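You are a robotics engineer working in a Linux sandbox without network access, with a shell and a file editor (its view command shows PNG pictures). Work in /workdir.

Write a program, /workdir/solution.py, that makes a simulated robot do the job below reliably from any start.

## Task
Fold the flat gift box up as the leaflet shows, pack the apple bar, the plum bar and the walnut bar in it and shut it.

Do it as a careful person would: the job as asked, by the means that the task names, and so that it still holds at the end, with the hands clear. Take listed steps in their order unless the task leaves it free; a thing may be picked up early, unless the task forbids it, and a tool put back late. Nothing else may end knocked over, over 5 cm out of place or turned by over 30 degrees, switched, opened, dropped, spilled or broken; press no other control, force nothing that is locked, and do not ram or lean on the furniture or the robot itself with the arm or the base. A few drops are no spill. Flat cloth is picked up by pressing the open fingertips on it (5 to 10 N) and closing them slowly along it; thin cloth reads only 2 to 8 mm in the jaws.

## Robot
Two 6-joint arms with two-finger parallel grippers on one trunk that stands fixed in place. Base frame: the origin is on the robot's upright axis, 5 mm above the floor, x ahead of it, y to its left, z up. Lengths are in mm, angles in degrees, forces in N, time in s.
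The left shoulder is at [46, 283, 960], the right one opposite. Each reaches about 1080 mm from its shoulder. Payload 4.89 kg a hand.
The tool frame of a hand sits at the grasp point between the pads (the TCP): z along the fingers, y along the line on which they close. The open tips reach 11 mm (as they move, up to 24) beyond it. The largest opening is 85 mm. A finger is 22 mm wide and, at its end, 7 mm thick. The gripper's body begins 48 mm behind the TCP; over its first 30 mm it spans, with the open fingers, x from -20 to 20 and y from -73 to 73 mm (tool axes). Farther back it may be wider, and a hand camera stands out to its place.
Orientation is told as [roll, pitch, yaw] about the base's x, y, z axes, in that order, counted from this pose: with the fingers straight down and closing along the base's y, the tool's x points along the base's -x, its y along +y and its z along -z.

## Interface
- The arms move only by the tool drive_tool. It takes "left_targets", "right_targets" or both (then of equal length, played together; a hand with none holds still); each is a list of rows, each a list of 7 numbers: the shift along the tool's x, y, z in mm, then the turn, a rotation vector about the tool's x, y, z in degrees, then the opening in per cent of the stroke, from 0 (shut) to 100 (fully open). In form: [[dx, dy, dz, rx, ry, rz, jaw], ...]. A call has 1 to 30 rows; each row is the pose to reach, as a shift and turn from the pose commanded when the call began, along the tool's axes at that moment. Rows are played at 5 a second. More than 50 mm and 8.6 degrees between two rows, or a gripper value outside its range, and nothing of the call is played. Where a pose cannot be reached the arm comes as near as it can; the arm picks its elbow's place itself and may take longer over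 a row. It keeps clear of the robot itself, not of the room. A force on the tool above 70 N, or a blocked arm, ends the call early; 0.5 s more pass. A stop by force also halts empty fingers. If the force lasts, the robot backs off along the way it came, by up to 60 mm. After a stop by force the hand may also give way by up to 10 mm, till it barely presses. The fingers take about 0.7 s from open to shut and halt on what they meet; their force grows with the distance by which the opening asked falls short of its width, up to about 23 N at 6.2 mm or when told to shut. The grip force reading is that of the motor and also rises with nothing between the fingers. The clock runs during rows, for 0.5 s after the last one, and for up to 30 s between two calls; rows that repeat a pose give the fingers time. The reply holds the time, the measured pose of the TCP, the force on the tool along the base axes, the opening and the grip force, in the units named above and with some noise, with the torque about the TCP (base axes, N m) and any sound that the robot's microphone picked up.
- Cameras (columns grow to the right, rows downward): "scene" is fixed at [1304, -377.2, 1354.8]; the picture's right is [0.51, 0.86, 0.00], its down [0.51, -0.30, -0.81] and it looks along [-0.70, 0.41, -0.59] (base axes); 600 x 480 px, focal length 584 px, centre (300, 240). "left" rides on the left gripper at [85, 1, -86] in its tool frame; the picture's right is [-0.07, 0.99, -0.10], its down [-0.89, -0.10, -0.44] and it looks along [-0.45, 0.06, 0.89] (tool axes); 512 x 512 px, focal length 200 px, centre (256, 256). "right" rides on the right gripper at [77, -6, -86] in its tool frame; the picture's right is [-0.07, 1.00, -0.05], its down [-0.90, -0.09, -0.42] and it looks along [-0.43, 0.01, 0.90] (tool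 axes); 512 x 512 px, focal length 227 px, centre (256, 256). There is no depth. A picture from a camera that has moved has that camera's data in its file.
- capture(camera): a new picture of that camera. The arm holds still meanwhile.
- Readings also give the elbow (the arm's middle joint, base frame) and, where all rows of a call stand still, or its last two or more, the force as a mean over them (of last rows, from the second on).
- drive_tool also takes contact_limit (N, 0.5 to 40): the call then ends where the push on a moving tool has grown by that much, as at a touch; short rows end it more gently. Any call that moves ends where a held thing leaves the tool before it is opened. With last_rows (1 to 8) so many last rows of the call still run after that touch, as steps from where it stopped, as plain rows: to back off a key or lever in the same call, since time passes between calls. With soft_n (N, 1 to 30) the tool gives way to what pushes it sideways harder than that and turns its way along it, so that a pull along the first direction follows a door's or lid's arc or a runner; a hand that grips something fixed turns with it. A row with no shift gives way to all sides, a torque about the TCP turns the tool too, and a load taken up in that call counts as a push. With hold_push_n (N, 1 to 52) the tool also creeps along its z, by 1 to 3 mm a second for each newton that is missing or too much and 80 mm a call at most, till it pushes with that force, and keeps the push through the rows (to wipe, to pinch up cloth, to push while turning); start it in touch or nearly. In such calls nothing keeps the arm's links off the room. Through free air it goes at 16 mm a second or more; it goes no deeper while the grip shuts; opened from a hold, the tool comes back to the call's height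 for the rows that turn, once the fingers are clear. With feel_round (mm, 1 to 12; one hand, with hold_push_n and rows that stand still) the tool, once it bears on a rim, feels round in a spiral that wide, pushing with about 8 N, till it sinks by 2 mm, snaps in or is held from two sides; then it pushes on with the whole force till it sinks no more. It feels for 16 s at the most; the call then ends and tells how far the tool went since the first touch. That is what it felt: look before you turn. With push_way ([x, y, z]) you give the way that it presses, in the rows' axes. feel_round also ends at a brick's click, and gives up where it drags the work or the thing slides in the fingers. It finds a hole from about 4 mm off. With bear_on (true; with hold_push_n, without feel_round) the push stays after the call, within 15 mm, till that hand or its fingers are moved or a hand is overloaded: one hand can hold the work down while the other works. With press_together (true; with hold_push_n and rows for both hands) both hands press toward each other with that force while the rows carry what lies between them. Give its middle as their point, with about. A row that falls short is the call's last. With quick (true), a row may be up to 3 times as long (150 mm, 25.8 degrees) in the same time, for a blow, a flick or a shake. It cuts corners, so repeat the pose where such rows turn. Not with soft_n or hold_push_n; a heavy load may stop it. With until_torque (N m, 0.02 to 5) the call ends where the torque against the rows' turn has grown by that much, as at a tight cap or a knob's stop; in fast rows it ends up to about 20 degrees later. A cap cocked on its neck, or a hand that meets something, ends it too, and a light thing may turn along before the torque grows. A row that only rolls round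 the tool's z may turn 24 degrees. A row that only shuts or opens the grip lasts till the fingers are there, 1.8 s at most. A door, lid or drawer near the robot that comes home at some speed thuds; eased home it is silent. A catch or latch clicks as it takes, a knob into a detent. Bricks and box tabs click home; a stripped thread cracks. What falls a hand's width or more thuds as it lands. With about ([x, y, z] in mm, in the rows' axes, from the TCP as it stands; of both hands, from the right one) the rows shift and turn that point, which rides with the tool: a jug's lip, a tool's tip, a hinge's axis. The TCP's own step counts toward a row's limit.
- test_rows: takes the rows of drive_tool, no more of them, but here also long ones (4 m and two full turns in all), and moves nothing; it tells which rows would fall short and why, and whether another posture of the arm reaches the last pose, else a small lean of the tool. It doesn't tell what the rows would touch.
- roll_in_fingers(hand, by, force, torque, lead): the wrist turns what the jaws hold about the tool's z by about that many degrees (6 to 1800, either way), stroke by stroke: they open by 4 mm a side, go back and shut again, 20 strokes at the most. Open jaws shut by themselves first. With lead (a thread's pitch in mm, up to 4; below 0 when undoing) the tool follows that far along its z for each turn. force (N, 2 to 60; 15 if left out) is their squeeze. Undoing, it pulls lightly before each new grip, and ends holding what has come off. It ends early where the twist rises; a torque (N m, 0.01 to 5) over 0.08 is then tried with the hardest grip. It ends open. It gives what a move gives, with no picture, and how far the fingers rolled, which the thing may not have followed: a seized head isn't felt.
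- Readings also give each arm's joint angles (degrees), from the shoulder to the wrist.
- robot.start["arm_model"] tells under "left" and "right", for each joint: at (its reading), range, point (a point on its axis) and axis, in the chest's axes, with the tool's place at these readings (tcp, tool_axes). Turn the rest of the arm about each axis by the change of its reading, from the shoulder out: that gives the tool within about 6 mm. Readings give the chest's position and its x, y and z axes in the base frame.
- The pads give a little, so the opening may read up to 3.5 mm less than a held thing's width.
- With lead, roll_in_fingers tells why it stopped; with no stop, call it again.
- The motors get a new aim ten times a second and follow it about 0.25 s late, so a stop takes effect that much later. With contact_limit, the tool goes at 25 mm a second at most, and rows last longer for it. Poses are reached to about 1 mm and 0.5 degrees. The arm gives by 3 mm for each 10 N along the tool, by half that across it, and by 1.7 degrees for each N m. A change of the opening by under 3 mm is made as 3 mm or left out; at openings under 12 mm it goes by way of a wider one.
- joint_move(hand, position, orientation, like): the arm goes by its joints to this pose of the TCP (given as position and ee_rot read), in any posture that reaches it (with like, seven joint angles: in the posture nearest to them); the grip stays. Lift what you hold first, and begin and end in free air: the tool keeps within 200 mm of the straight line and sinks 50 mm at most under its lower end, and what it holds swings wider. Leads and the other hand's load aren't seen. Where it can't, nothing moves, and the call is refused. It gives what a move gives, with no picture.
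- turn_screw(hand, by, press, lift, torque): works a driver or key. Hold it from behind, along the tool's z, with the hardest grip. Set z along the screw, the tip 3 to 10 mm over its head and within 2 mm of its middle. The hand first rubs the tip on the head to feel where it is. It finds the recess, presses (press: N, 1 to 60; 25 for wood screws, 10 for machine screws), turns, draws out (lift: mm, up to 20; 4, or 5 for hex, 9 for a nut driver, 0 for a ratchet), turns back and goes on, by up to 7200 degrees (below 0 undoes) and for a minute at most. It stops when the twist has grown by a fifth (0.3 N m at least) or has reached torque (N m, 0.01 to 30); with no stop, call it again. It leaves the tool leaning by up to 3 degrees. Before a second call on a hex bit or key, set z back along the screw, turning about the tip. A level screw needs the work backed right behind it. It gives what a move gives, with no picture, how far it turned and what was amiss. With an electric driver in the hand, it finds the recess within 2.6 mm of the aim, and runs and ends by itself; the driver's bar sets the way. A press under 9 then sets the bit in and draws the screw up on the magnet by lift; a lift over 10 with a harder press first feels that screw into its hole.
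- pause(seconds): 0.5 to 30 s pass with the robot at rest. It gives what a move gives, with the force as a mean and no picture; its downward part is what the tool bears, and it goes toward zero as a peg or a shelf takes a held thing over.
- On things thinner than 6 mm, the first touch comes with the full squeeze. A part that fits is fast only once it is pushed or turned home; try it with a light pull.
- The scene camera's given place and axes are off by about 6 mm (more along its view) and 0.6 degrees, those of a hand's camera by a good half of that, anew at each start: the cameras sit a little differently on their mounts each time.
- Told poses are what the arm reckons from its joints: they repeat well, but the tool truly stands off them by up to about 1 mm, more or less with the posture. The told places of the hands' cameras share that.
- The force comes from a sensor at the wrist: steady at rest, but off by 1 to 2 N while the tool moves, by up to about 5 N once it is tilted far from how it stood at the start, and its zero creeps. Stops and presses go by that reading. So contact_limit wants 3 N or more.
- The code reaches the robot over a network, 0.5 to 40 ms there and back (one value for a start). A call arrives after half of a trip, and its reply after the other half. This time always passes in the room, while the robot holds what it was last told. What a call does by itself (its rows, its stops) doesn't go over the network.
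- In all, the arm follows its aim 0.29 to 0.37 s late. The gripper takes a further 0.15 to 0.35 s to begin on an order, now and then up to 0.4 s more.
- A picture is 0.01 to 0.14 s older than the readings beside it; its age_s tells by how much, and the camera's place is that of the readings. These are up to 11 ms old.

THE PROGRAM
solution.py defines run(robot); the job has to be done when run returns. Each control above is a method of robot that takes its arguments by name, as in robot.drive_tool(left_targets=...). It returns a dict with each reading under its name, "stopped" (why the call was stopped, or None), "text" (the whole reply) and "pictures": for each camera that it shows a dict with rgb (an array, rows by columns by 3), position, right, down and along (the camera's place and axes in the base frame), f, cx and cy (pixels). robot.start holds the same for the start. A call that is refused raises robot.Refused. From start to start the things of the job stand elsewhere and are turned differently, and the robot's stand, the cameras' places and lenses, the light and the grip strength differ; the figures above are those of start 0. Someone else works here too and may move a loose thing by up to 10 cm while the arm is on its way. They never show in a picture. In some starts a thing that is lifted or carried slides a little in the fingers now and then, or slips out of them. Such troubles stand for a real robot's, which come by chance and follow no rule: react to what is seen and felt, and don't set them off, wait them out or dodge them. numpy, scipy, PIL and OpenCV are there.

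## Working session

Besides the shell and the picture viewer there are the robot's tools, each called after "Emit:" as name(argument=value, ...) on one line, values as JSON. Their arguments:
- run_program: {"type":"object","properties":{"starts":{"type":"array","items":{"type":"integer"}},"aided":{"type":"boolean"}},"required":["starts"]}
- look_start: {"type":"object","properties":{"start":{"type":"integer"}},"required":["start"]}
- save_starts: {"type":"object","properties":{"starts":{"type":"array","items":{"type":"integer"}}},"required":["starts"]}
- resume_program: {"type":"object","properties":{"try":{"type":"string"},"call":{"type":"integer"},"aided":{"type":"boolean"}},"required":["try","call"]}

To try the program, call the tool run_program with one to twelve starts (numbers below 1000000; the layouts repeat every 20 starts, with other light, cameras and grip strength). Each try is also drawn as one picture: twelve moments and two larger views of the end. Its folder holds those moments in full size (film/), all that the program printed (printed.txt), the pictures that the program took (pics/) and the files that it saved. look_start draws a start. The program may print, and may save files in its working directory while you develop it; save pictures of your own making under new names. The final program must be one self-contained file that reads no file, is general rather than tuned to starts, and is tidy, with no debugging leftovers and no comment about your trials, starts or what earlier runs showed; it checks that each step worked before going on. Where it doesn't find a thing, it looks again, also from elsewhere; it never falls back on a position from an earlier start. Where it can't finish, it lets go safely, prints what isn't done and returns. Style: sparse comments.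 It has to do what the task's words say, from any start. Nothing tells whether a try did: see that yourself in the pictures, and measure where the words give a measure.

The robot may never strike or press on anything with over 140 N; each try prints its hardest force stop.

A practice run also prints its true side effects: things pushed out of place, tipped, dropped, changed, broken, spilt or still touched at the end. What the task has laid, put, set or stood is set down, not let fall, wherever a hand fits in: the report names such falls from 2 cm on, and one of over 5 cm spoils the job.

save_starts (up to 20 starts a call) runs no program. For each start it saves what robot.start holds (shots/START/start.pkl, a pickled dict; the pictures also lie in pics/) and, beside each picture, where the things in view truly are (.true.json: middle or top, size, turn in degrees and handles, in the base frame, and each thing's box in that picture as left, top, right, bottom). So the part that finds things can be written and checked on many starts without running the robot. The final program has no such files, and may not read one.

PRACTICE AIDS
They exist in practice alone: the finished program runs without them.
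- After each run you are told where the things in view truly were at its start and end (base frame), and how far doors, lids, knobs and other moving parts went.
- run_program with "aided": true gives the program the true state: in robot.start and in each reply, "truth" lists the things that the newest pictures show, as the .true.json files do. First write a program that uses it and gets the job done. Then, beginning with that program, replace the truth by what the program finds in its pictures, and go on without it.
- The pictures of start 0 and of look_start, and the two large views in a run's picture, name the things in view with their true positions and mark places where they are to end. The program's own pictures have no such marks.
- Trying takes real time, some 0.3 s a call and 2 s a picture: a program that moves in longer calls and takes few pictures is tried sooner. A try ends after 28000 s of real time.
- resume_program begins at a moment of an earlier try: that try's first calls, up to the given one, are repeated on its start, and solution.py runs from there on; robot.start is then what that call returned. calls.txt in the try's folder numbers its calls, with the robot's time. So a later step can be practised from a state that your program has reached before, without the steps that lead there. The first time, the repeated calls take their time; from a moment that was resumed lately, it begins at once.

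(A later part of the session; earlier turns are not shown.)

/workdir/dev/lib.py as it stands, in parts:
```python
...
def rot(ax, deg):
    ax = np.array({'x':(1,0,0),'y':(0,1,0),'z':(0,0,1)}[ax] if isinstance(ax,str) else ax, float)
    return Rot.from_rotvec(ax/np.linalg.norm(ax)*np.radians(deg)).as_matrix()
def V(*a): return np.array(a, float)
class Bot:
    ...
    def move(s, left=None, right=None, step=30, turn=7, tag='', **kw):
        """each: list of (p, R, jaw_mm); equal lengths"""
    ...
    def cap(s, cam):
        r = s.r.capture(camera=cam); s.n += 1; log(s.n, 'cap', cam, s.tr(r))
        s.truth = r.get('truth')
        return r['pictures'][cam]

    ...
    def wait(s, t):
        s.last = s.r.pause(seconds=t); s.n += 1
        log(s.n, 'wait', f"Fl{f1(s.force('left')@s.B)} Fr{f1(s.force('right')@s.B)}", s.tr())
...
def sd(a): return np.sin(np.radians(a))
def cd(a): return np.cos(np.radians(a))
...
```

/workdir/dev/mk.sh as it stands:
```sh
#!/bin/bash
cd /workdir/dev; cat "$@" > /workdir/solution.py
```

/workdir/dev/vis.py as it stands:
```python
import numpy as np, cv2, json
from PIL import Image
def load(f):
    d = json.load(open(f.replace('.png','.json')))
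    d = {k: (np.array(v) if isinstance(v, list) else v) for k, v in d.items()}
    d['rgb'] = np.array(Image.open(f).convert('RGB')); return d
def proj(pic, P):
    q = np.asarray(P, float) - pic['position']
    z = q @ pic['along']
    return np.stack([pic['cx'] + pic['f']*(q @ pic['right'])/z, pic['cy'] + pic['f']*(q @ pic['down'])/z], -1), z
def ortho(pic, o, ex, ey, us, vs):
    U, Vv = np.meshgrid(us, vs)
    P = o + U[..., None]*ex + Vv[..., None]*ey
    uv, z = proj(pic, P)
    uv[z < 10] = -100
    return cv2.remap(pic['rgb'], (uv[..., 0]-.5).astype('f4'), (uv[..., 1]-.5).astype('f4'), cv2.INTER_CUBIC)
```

View /tmp/a.png

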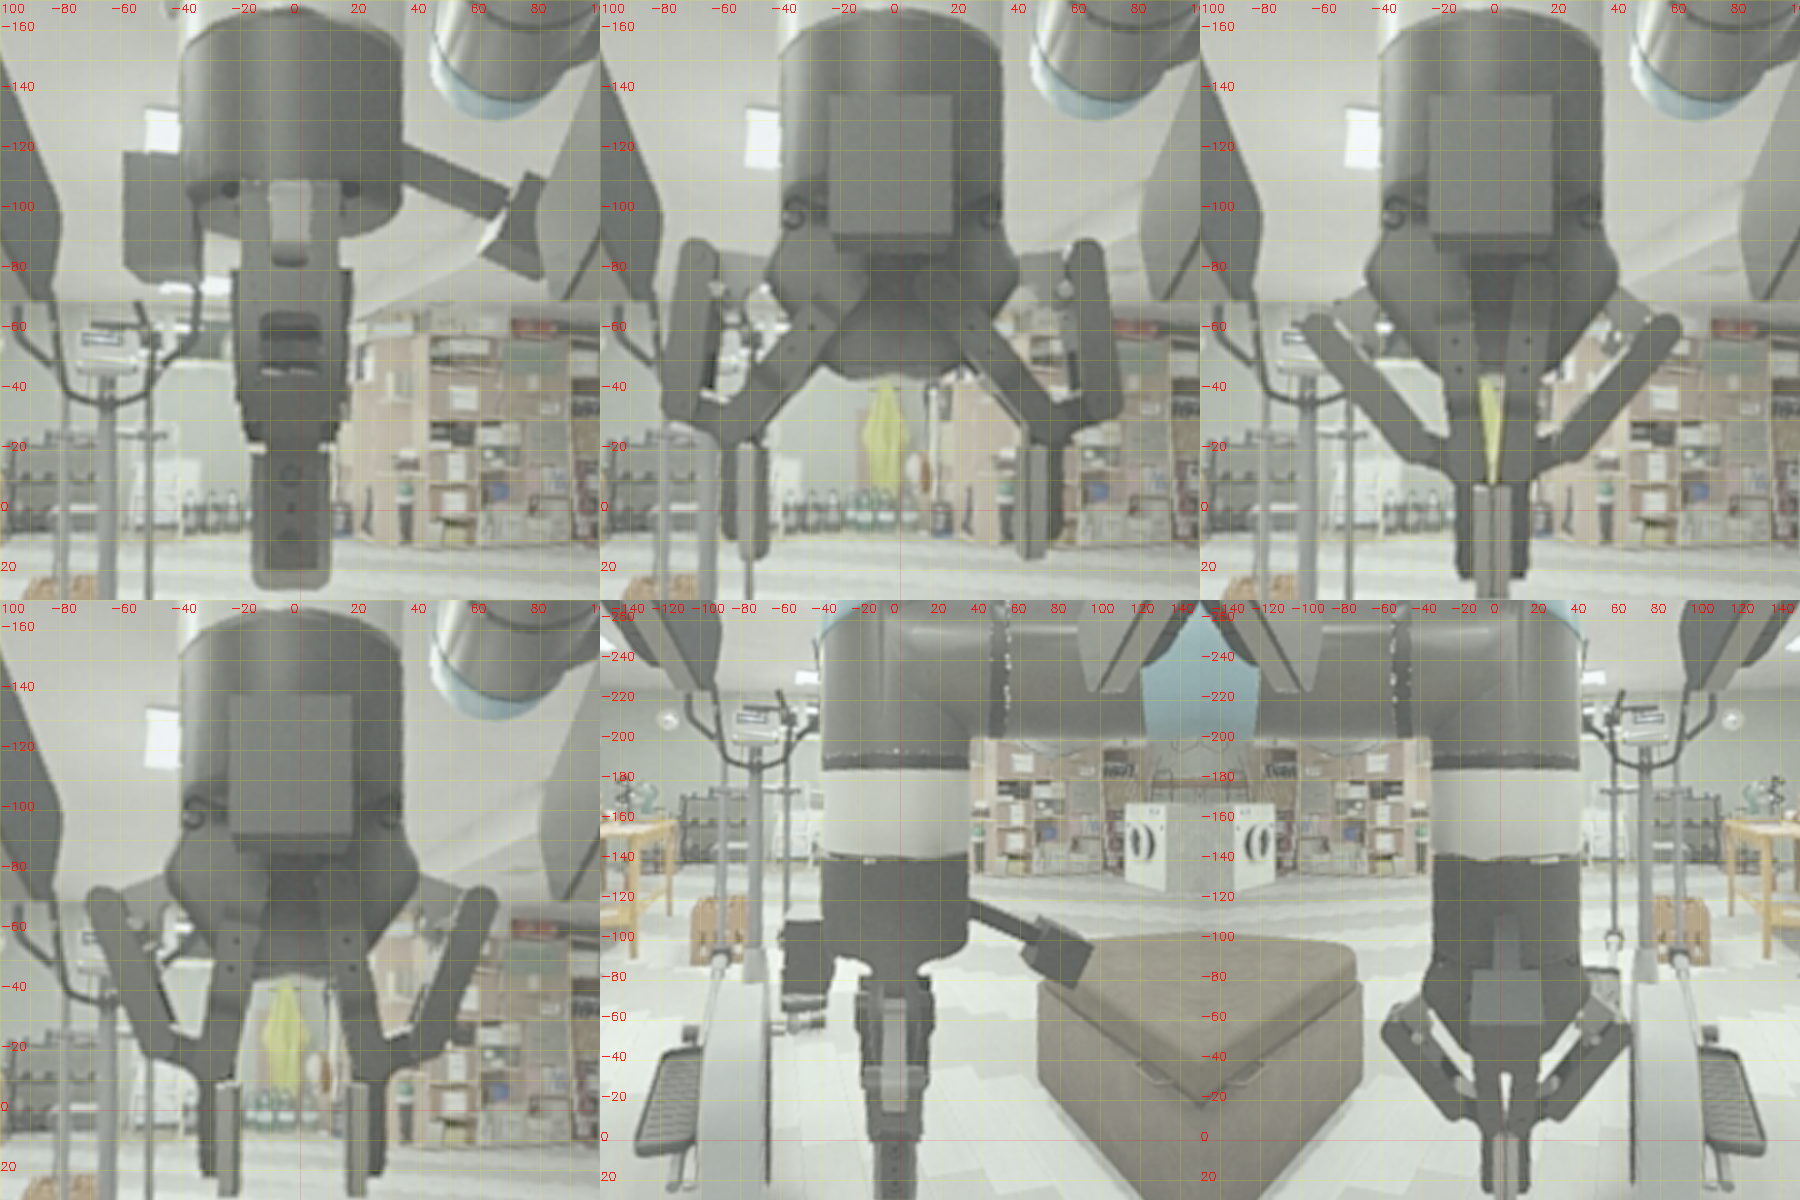

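```bash
cd /workdir; cat > dev/e3.py <<'E'
def run(robot):
    b = Bot(robot); P = b.pose
    b.o = V(619,-71.5,735.0); b.B = rot('z', -83.7)
    zr = (-sd(18),0,-cd(18)); xr = (1,0,0)
    off = (-11,0,0)
    def Q(u,v,w,t=18): return P((u,v,w), (-sd(t),0,-cd(t)), xr, 0, off)
    def A(a, r=38): return Q(81.5+r*cd(a)+1.5*sd(a), 0, 1.5+r*sd(a)-1.5*cd(a))
    b.move(right=[Q(140,0,50),Q(140,0,8)], step=15)
    b.move(right=[Q(120,0,8)], step=5)
    prev = 15
    for top in (60, 90, 105, 120, 135):
        b.move(right=[A(a, 38 if a < 100 else 44) for a in list(range(prev, top, 10))+[top]], tag=f'to{top}')
        prev = top-50
        b.move(right=[A(a, 38 if a < 100 else 44) for a in list(range(top, prev-1, -10))], tag=f'back')
    b.wait(3)
    b.wait(10)
    b.cap('right')
    b.cap('scene')
E
dev/mk.sh lib.py e3.py
```

```text
(no output)
```

Emit:
resume_program(try="005_start0", call=27, aided=true)

```text
start 0: the program ran to its end; ended at 71 s after 16 calls; force stops 0; side effects: orchard box is still touched; orchard box right side is still touched; picture: runs/008_start0/film.png
truly, at the start (base frame, mm): flat gift box middle [617.0, -68.0, 737.0], turned -83.0 degrees; apple bar middle [508.0, 120.0, 743.0], turned 124.0 degrees; flat gift box inside top [618.0, -68.0, 738.0], turned -83.0 degrees; plum bar middle [918.0, 180.0, 743.0], turned -153.0 degrees; walnut bar middle [662.0, 180.0, 743.0], turned -14.0 degrees; flat gift box right side middle [629.0, -173.0, 737.0], turned to 0.0 degrees (shut 90.0, open 0.0); flat gift box right front ear middle [517.0, -186.0, 737.0], turned to -0.0 degrees (shut 90.0, open 0.0); leaflet middle [653.0, 361.0, 868.0], turned 11.0 degrees; flat gift box right back ear middle [738.0,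 -160.0, 737.0], turned to 0.0 degrees (shut 90.0, open 0.0); flat gift box front wall middle [507.0, -81.0, 737.0], turned to -0.0 degrees (shut 90.0, open 0.0); flat gift box wall top middle [480.0, -84.0, 737.0], turned to -0.0 degrees (shut 90.0, open 0.0); flat gift box inner wall middle [453.0, -87.0, 737.0], turned to 0.0 degrees (shut 90.0, open 0.0); flat gift box back wall middle [727.0, -55.0, 737.0], turned to -0.0 degrees (shut 90.0, open 0.0); flat gift box right lid wing middle [846.0, -138.0, 737.0], turned to 0.0 degrees (shut 90.0, open 0.0); flat gift box left side middle [605.0, 37.0, 737.0], turned to 0.0 degrees (shut 90.0, open 0.0); flat gift box left front ear middle [493.0, 24.0, 737.0], turned to -0.0 degrees (shut 90.0, open 0.0)
truly, at the end (base frame, mm): flat gift box middle [619.0, -72.0, 737.0], turned -84.0 degrees; apple bar middle [508.0, 120.0, 743.0], turned 124.0 degrees; flat gift box inside top [621.0, -71.0, 738.0], turned -84.0 degrees; plum bar middle [918.0, 180.0, 743.0], turned -153.0 degrees; walnut bar middle [662.0, 180.0, 743.0], turned -14.0 degrees; flat gift box right side middle [628.0, -155.0, 761.0], turned to 84.8 degrees (shut 90.0, open 0.0); flat gift box left side middle [607.0, 34.0, 737.0], turned to 0.0 degrees (shut 90.0, open 0.0); flat gift box front wall middle [509.0, -84.0, 737.0], turned to 0.0 degrees (shut 90.0, open 0.0); flat gift box right back ear middle [738.0, -142.0, 761.0], turned to 0.0 degrees (shut 90.0, open 0.0); flat gift box back wall middle [729.0, -59.0, 737.0], turned to 0.0 degrees (shut 90.0, open 0.0); flat gift box right front ear middle [517.0, -167.0, 761.0], turned to 0.0 degrees (shut 90.0, open 0.0); flat gift box left back ear middle [717.0, 46.0, 737.0], turned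 to 0.0 degrees (shut 90.0, open 0.0); flat gift box left front ear middle [496.0, 21.0, 737.0], turned to -0.0 degrees (shut 90.0, open 0.0); flat gift box wall top middle [482.0, -87.0, 737.0], turned to -0.0 degrees (shut 90.0, open 0.0); flat gift box inner wall middle [455.0, -90.0, 737.0], turned to -0.0 degrees (shut 90.0, open 0.0); flat gift box lid middle [834.0, -47.0, 737.0], turned to -0.0 degrees (shut 90.0, open 0.0)
truly, parts that move: flat gift box right side turns from 90 (shut) to 0 (open) degrees: 0 at the start, 0 to 132.6 on the way, 84.8 at the end; flat gift box right front ear turns from 90 (shut) to 0 (open) degrees: -0 at the start, -0 to -0 on the way, 0 at the end; flat gift box right back ear turns from 90 (shut) to 0 (open) degrees: 0 at the start, 0 to 0 on the way, 0 at the end; flat gift box front wall turns from 90 (shut) to 0 (open) degrees: -0 at the start, -0 to -0 on the way, 0 at the end; flat gift box wall top turns from 90 (shut) to 0 (open) degrees: -0 at the start, -0 to -0 on the way, -0 at the end; flat gift box inner wall turns from 90 (shut) to 0 (open) degrees: 0 at the start, 0 to 0 on the way, -0 at the end; flat gift box back wall turns from 90 (shut) to 0 (open) degrees: -0 at the start, -0 to -0 on the way, 0 at the end; flat gift box right lid wing turns from 90 (shut) to 0 (open) degrees: 0 at the start, 0 to 0 on the way, 0 at the end
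```

```bash
/workdir/dev/lg
```

```text
09:35:41
runs/008_start0
1[] 34s r(149.8,0.4,4.3) F(-0.1,-0.6,0.5) | B(-0,0,1d) RS=13 
2[] 36s r(133.8,1.2,5.1) F(9.5,-0.8,1.1) e(3.1,1.1,0.6) re(0.1,-0.4,0.1) | B(-0,0,1d) RS=20 
3[to60] 38s r(113.8,1.0,29.8) F(5.0,0.0,0.2) e(1.5,0.9,-0.4) re(0.2,-0.1,0.1) | B(-0,0,1d) RS=59 
4[back] 40s r(128.7,0.1,3.4) F(-1.1,-1.2,3.1) | B(-0,0,1d) RS=28 
5[to90] 42s r(94.6,0.3,35.4) F(4.5,-2.1,-2.0) | B(-0,0,1d) RS=87 
6[back] 44s r(121.4,0.3,21.4) F(0.0,-0.9,0.2) | B(-0,0,1d) RS=47 
7[to105] 46s r(83.0,0.0,40.5) F(4.1,-0.2,-0.9) | B(-0,0,-0d) RS=103 
8[back] 48s r(114.1,0.3,28.7) F(0.1,-1.0,0.5) | B(-0,0,-0d) RS=59 
9[to120] 51s r(72.1,0.1,37.5) F(3.8,-0.7,0.2) | B(-0,0,-0d) RS=118 
10[back] 52s r(106.3,0.4,33.2) F(0.1,-0.6,-0.8) | B(-0,0,-0d) RS=70 
11[to135] 55s r(62.6,0.1,31.7) F(3.2,-1.1,1.6) e(0.7,0.1,1.4) re(0.1,0.0,0.1) | B(-0,0,-0d) RS=133 
12[back] 57s r(96.9,0.1,35.9) F(0.7,-1.1,-0.2) | B(-0,0,-0d) RS=84 
13 wait Fl(-7.1,-1.6,24.3) Fr(1.2,-0.9,-0.5) | B(-0,0,-0d) RS=84 
14 wait Fl(-6.7,-1.7,24.4) Fr(1.4,-1.4,-0.6) | B(-0,0,-0d) RS=85 
15 cap right | B(0,-0,-0d) RS=85 
16 cap scene | B(0,-0,-0d) RS=85 
```

```bash
cd /workdir; cat > dev/e3.py <<'E'
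def run(robot):
    b = Bot(robot); P = b.pose
    b.o = V(619,-71.5,735.0); b.B = rot('z', -83.7)
    xr = (1,0,0)
    off = (-11,0,0)
    def Q(u,v,w,t=18): return P((u,v,w), (-sd(t),0,-cd(t)), xr, 0, off)
    def A(a, r=38): return Q(81.5+r*cd(a)+1.5*sd(a), 0, 1.5+r*sd(a)-1.5*cd(a), 18 if a<130 else 25)
    b.move(right=[Q(140,0,50),Q(140,0,8)], step=15)
    b.move(right=[Q(120,0,8)], step=5)
    prev = 15
    for top,w,back in ((90,0,30), (90,0,30), (90,8,30), (135,0,55), (155,0,60), (170,0,60),(170,5,60)):
        b.move(right=[A(a, 38 if a < 100 else 44) for a in list(range(prev, top, 15))+[top]], tag=f'to{top}')
        if w: b.wait(w)
        prev = back
        b.move(right=[A(a, 38 if a < 100 else 44) for a in list(range(top, prev, -15))+[prev]], tag=f'back')
    b.wait(3)
    b.wait(20)
E
dev/mk.sh lib.py e3.py
```

```text
(no output)
```

Emit:
resume_program(try="005_start0", call=27, aided=true)

```text
start 0: the program ran to its end; ended at 104 s after 20 calls; force stops 0; side effects: orchard box is still touched; picture: runs/009_start0/film.png
truly, at the start (base frame, mm): flat gift box middle [617.0, -68.0, 737.0], turned -83.0 degrees; apple bar middle [508.0, 120.0, 743.0], turned 124.0 degrees; flat gift box inside top [618.0, -68.0, 738.0], turned -83.0 degrees; plum bar middle [918.0, 180.0, 743.0], turned -153.0 degrees; walnut bar middle [662.0, 180.0, 743.0], turned -14.0 degrees; flat gift box right side middle [629.0, -173.0, 737.0], turned to 0.0 degrees (shut 90.0, open 0.0); flat gift box right front ear middle [517.0, -186.0, 737.0], turned to -0.0 degrees (shut 90.0, open 0.0); leaflet middle [653.0, 361.0, 868.0], turned 11.0 degrees; flat gift box right back ear middle [738.0, -160.0, 737.0], turned to 0.0 degrees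 (shut 90.0, open 0.0); flat gift box front wall middle [507.0, -81.0, 737.0], turned to -0.0 degrees (shut 90.0, open 0.0); flat gift box wall top middle [480.0, -84.0, 737.0], turned to -0.0 degrees (shut 90.0, open 0.0); flat gift box inner wall middle [453.0, -87.0, 737.0], turned to 0.0 degrees (shut 90.0, open 0.0); flat gift box back wall middle [727.0, -55.0, 737.0], turned to -0.0 degrees (shut 90.0, open 0.0); flat gift box right lid wing middle [846.0, -138.0, 737.0], turned to 0.0 degrees (shut 90.0, open 0.0); flat gift box left side middle [605.0, 37.0, 737.0], turned to 0.0 degrees (shut 90.0, open 0.0); flat gift box left front ear middle [493.0, 24.0, 737.0], turned to -0.0 degrees (shut 90.0, open 0.0)
truly, at the end (base frame, mm): flat gift box middle [619.0, -72.0, 737.0], turned -84.0 degrees; apple bar middle [508.0, 120.0, 743.0], turned 124.0 degrees; flat gift box inside top [621.0, -72.0, 738.0], turned -84.0 degrees; plum bar middle [918.0, 180.0, 743.0], turned -153.0 degrees; walnut bar middle [662.0, 180.0, 743.0], turned -14.0 degrees; flat gift box right side middle [628.0, -151.0, 761.0], turned to 94.2 degrees (shut 90.0, open 0.0); flat gift box left side middle [608.0, 33.0, 737.0], turned to 0.0 degrees (shut 90.0, open 0.0); flat gift box right back ear middle [733.0, -157.0, 762.0], turned to -41.4 degrees (shut 90.0, open 0.0); flat gift box right front ear middle [526.0, -182.0, 762.0], turned to -41.3 degrees (shut 90.0, open 0.0); flat gift box front wall middle [509.0, -84.0, 737.0], turned to 0.0 degrees (shut 90.0, open 0.0); flat gift box back wall middle [729.0, -60.0, 737.0], turned to 0.0 degrees (shut 90.0, open 0.0); flat gift box left back ear middle [717.0, 45.0, 737.0], turned to 0.0 degrees (shut 90.0, open 0.0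); flat gift box left front ear middle [496.0, 21.0, 737.0], turned to -0.0 degrees (shut 90.0, open 0.0); flat gift box wall top middle [482.0, -87.0, 737.0], turned to -0.0 degrees (shut 90.0, open 0.0); flat gift box inner wall middle [455.0, -90.0, 737.0], turned to -0.0 degrees (shut 90.0, open 0.0); flat gift box lid middle [834.0, -48.0, 737.0], turned to -0.0 degrees (shut 90.0, open 0.0)
truly, parts that move: flat gift box right side turns from 90 (shut) to 0 (open) degrees: 0 at the start, 0 to 159.7 on the way, 94.2 at the end; flat gift box right front ear turns from 90 (shut) to 0 (open) degrees: -0 at the start, -74.9 to -0 on the way, -41.3 at the end; flat gift box right back ear turns from 90 (shut) to 0 (open) degrees: 0 at the start, -74.9 to 0 on the way, -41.4 at the end; flat gift box front wall turns from 90 (shut) to 0 (open) degrees: -0 at the start, -0 to -0 on the way, 0 at the end; flat gift box wall top turns from 90 (shut) to 0 (open) degrees: -0 at the start, -0 to -0 on the way, -0 at the end; flat gift box inner wall turns from 90 (shut) to 0 (open) degrees: 0 at the start, 0 to 0 on the way, -0 at the end; flat gift box back wall turns from 90 (shut) to 0 (open) degrees: -0 at the start, -0 to -0 on the way, 0 at the end; flat gift box right lid wing turns from 90 (shut) to 0 (open) degrees: 0 at the start, 0 to 0 on the way, 0 at the end
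```

```bash
/workdir/dev/lg
```

```text
09:39:03
runs/009_start0
1[] 34s r(149.7,0.3,4.6) F(-0.1,-0.6,0.2) | B(-0,0,1d) RS=13 
2[] 36s r(133.4,0.9,5.2) F(8.8,-1.1,1.0) e(2.8,0.9,0.7) re(0.2,-0.3,-0.1) | B(-0,0,1d) RS=21 
3[to90] 38s r(94.8,0.8,35.9) F(4.5,0.9,1.0) e(1.2,0.7,-0.1) re(0.3,-0.2,-0.1) | B(-0,0,1d) RS=87 
4[back] 39s r(125.0,0.4,15.5) F(-0.1,-0.7,0.4) | B(-0,0,1d) RS=42 
5[to90] 41s r(94.0,-0.0,35.5) F(4.3,0.4,-2.0) | B(-0,0,1d) RS=88 
6[back] 43s r(125.4,0.4,15.6) F(0.4,-0.9,0.2) | B(-0,0,1d) RS=44 
7[to90] 44s r(94.3,0.2,35.1) F(3.9,-0.9,-2.3) | B(-0,0,-0d) RS=88 
8 wait Fl(-7.4,-2.5,22.6) Fr(3.5,-1.0,-2.0) | B(-0,0,-0d) RS=88 
9[back] 55s r(125.1,0.4,15.2) F(-0.3,-0.6,0.8) | B(-0,0,-0d) RS=51 
10[to135] 57s r(61.7,0.3,29.7) F(3.5,-1.0,1.2) | B(-0,0,-0d) RS=134 
11[back] 60s r(114.9,0.5,28.3) F(-0.6,-0.0,0.6) | B(-0,0,-0d) RS=68 
12[to155] 62s r(56.2,0.1,22.6) F(12.0,-4.6,13.6) e(4.0,0.1,5.7) re(-0.0,0.3,0.2) | B(-0,0,-0d) RS=145 RBE=-21 RFE=-21 
13[back] 64s r(111.9,0.5,30.1) F(-0.1,-0.8,0.1) | B(-0,0,-0d) RS=75 RBE=-10 RFE=-10 
14[to170] 67s r(52.6,0.4,16.1) F(11.4,-8.4,23.9) e(4.3,0.3,10.1) re(0.5,0.2,0.4) | B(-0,0,-0d) RS=155 RBE=-54 RFE=-55 
15[back] 69s r(111.7,0.1,29.9) F(-0.1,-0.8,-0.1) | B(-0,0,-0d) RS=83 RBE=-32 RFE=-32 
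16[to170] 72s r(51.6,0.7,14.5) F(11.9,-6.4,21.1) e(3.1,0.6,8.6) re(0.3,-0.3,0.2) | B(-0,0,-0d) RS=159 RBE=-72 RFE=-72 
17 wait Fl(-7.5,-0.8,23.3) Fr(11.6,-5.6,20.5) | B(-0,0,1d) RS=160 RBE=-75 RFE=-75 
18[back] 80s r(112.0,0.3,30.1) F(-0.3,-0.7,0.5) | B(-0,0,1d) RS=94 RBE=-41 RFE=-41 
19 wait Fl(-7.1,-1.7,24.1) Fr(-0.2,-0.5,0.4) | B(-0,0,-0d) RS=94 RBE=-41 RFE=-41 
20 wait Fl(-5.4,-0.7,24.0) Fr(-0.3,-0.6,0.3) | B(0,-0,-0d) RS=94 RBE=-41 RFE=-41 
```

```bash
cd /workdir/dev; cat >> vis.py <<'E'
def truth(i):
    T={}
    for c in ['scene','left','right']:
        for t in json.load(open(f'/workdir/shots/{i}/pics/000_{c}.true.json'))['things']: T[t['name']]=t
    return T
E
python3 - <<'E'
from vis import *
ims=[]
S=3
for i in range(20):
    T=truth(i); z=T['flat gift box']['foot_top_z'][0]
    p=load(f'../shots/{i}/pics/000_scene.png')
    im=np.ascontiguousarray(ortho(p,np.array([0,0,z]),np.array([0,-1,0.]),np.array([-1,0,0.]),np.arange(-540,540,S),np.arange(-1250,-100,S)))
    px=lambda x,y:(int((540-y)/S),int((1250-x)/S))
    for y,c in ((420,(255,0,0)),(-420,(0,255,0))): cv2.circle(im,px(60,y),int(915/S),c,1)
    for x in range(200,1201,200): cv2.line(im,px(x,15),px(x,-15),(255,255,0),1)
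    cv2.putText(im,str(i),(5,20),0,.7,(255,255,0),2)
    ims.append(im)
Image.fromarray(np.vstack([np.hstack(ims[k*5:k*5+5]) for k in range(4)])).save('/tmp/a.png')
E
```

```text
(no output)
```

View /tmp/a.png

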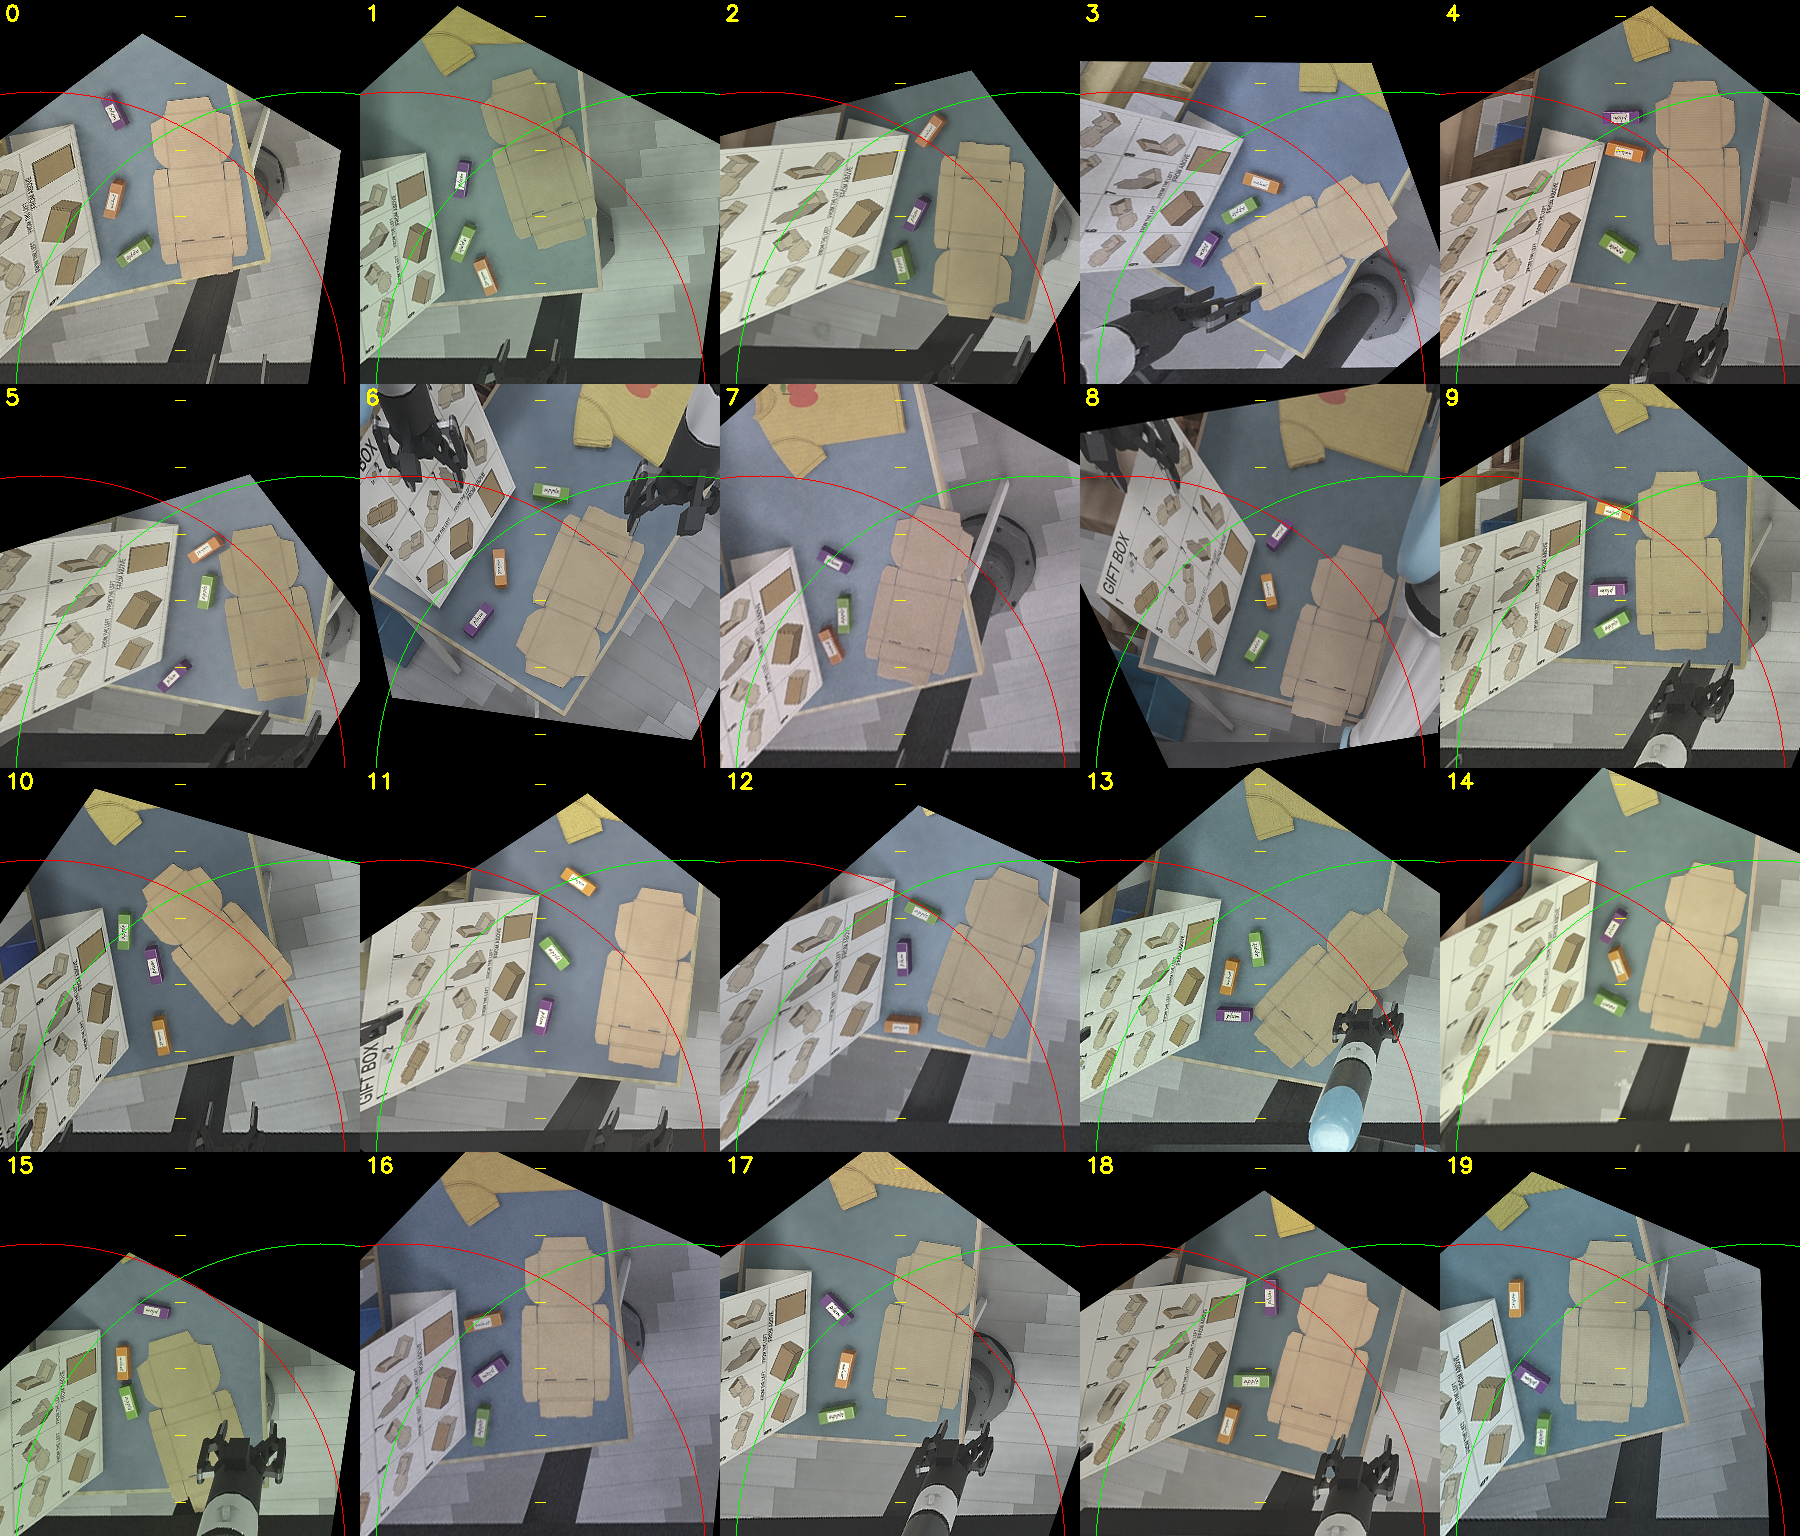

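Emit:
save_starts(starts=[20,21,22,23,24,25,26,27,28,29,30,31,32,33,34,35,36,37,38,39])

```text
shots/20: start.pkl, pics/000_scene.true.json, pics/000_right.true.json, pics/000_left.true.json
shots/21: start.pkl, pics/000_scene.true.json, pics/000_right.true.json, pics/000_left.true.json
shots/22: start.pkl, pics/000_scene.true.json, pics/000_right.true.json, pics/000_left.true.json
shots/23: start.pkl, pics/000_scene.true.json, pics/000_right.true.json, pics/000_left.true.json
shots/24: start.pkl, pics/000_scene.true.json, pics/000_right.true.json, pics/000_left.true.json
shots/25: start.pkl, pics/000_scene.true.json, pics/000_right.true.json, pics/000_left.true.json
shots/26: start.pkl, pics/000_scene.true.json, pics/000_right.true.json, pics/000_left.true.json
shots/27: start.pkl, pics/000_scene.true.json, pics/000_right.true.json, pics/000_left.true.json
shots/28: start.pkl, pics/000_scene.true.json, pics/000_right.true.json, pics/000_left.true.json
shots/29: start.pkl, pics/000_scene.true.json, pics/000_right.true.json, pics/000_left.true.json
shots/30: start.pkl, pics/000_scene.true.json, pics/000_right.true.json, pics/000_left.true.json
shots/31: start.pkl, pics/000_scene.true.json, pics/000_right.true.json, pics/000_left.true.json
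shots/32: start.pkl, pics/000_scene.true.json, pics/000_right.true.json, pics/000_left.true.json
shots/33: start.pkl, pics/000_scene.true.json, pics/000_right.true.json, pics/000_left.true.json
shots/34: start.pkl, pics/000_scene.true.json, pics/000_right.true.json, pics/000_left.true.json
shots/35: start.pkl, pics/000_scene.true.json, pics/000_right.true.json, pics/000_left.true.json
shots/36: start.pkl, pics/000_scene.true.json, pics/000_right.true.json, pics/000_left.true.json
shots/37: start.pkl, pics/000_scene.true.json, pics/000_right.true.json, pics/000_left.true.json
shots/38: start.pkl, pics/000_scene.true.json, pics/000_right.true.json, pics/000_left.true.json
shots/39: start.pkl, pics/000_scene.true.json, pics/000_right.true.json, pics/000_left.true.json
```

```bash
cd /workdir/dev; python3 - <<'E'
from vis import *
for i in [0,20,2,22,3,23,15,35]:
    T=truth(i)
    print(i,[(T[n]['centre'],T[n]['size'],T[n]['yaw']) for n in ('flat gift box','apple bar','leaflet')], load(f'../shots/{i}/pics/000_scene.png')['position'])
E
```

```text
0 [([617.0, -68.0, 737.0], [163.0, 173.0, 3.0], -83.0), ([508.0, 120.0, 743.0], [102.0, 35.0, 16.0], 124.0), ([653.0, 361.0, 868.0], [420.0, 193.0, 265.0], 11.0)] [1304.  -377.2 1354.8]
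20 [([617.0, -68.0, 737.0], [163.0, 173.0, 3.0], -83.0), ([508.0, 120.0, 743.0], [102.0, 35.0, 16.0], 124.0), ([653.0, 361.0, 868.0], [420.0, 193.0, 265.0], 11.0)] [1525.   -84.3 1728.9]
2 [([625.0, -230.0, 751.0], [163.0, 173.0, 3.0], 85.0), ([457.0, -8.0, 759.0], [99.0, 34.0, 18.0], 15.0), ([658.0, 130.0, 882.0], [420.0, 193.0, 265.0], -14.0)] [1018.9 -732.7 1345. ]
22 [([625.0, -230.0, 751.0], [163.0, 173.0, 3.0], 85.0), ([457.0, -8.0, 759.0], [99.0, 34.0, 18.0], 15.0), ([658.0, 130.0, 882.0], [420.0, 193.0, 265.0], -14.0)] [1091.2 -654.9 1362.7]
3 [([510.0, -74.0, 742.0], [163.0, 173.0, 3.0], -153.0), ([639.0, 59.0, 749.0], [106.0, 36.0, 17.0], 119.0), ([709.0, 237.0, 874.0], [420.0, 193.0, 265.0], -27.0)] [ 758.6 -666.  1481. ]
23 [([511.0, -74.0, 742.0], [163.0, 173.0, 3.0], -153.0), ([639.0, 59.0, 749.0], [106.0, 36.0, 17.0], 119.0), ([709.0, 237.0, 874.0], [420.0, 193.0, 265.0], -27.0)] [1021.2 -639.9 1362.1]
15 [([377.0, -64.0, 739.0], [163.0, 173.0, 3.0], -73.0), ([514.0, 144.0, 746.0], [96.0, 33.0, 18.0], -164.0), ([511.0, 327.0, 870.0], [420.0, 193.0, 265.0], 1.0)] [1032.4 -322.7 1488.8]
35 [([377.0, -64.0, 739.0], [163.0, 173.0, 3.0], -73.0), ([514.0, 144.0, 746.0], [96.0, 33.0, 18.0], -164.0), ([511.0, 327.0, 870.0], [420.0, 193.0, 265.0], 1.0)] [ 912.4 -459.2 1502.5]
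```

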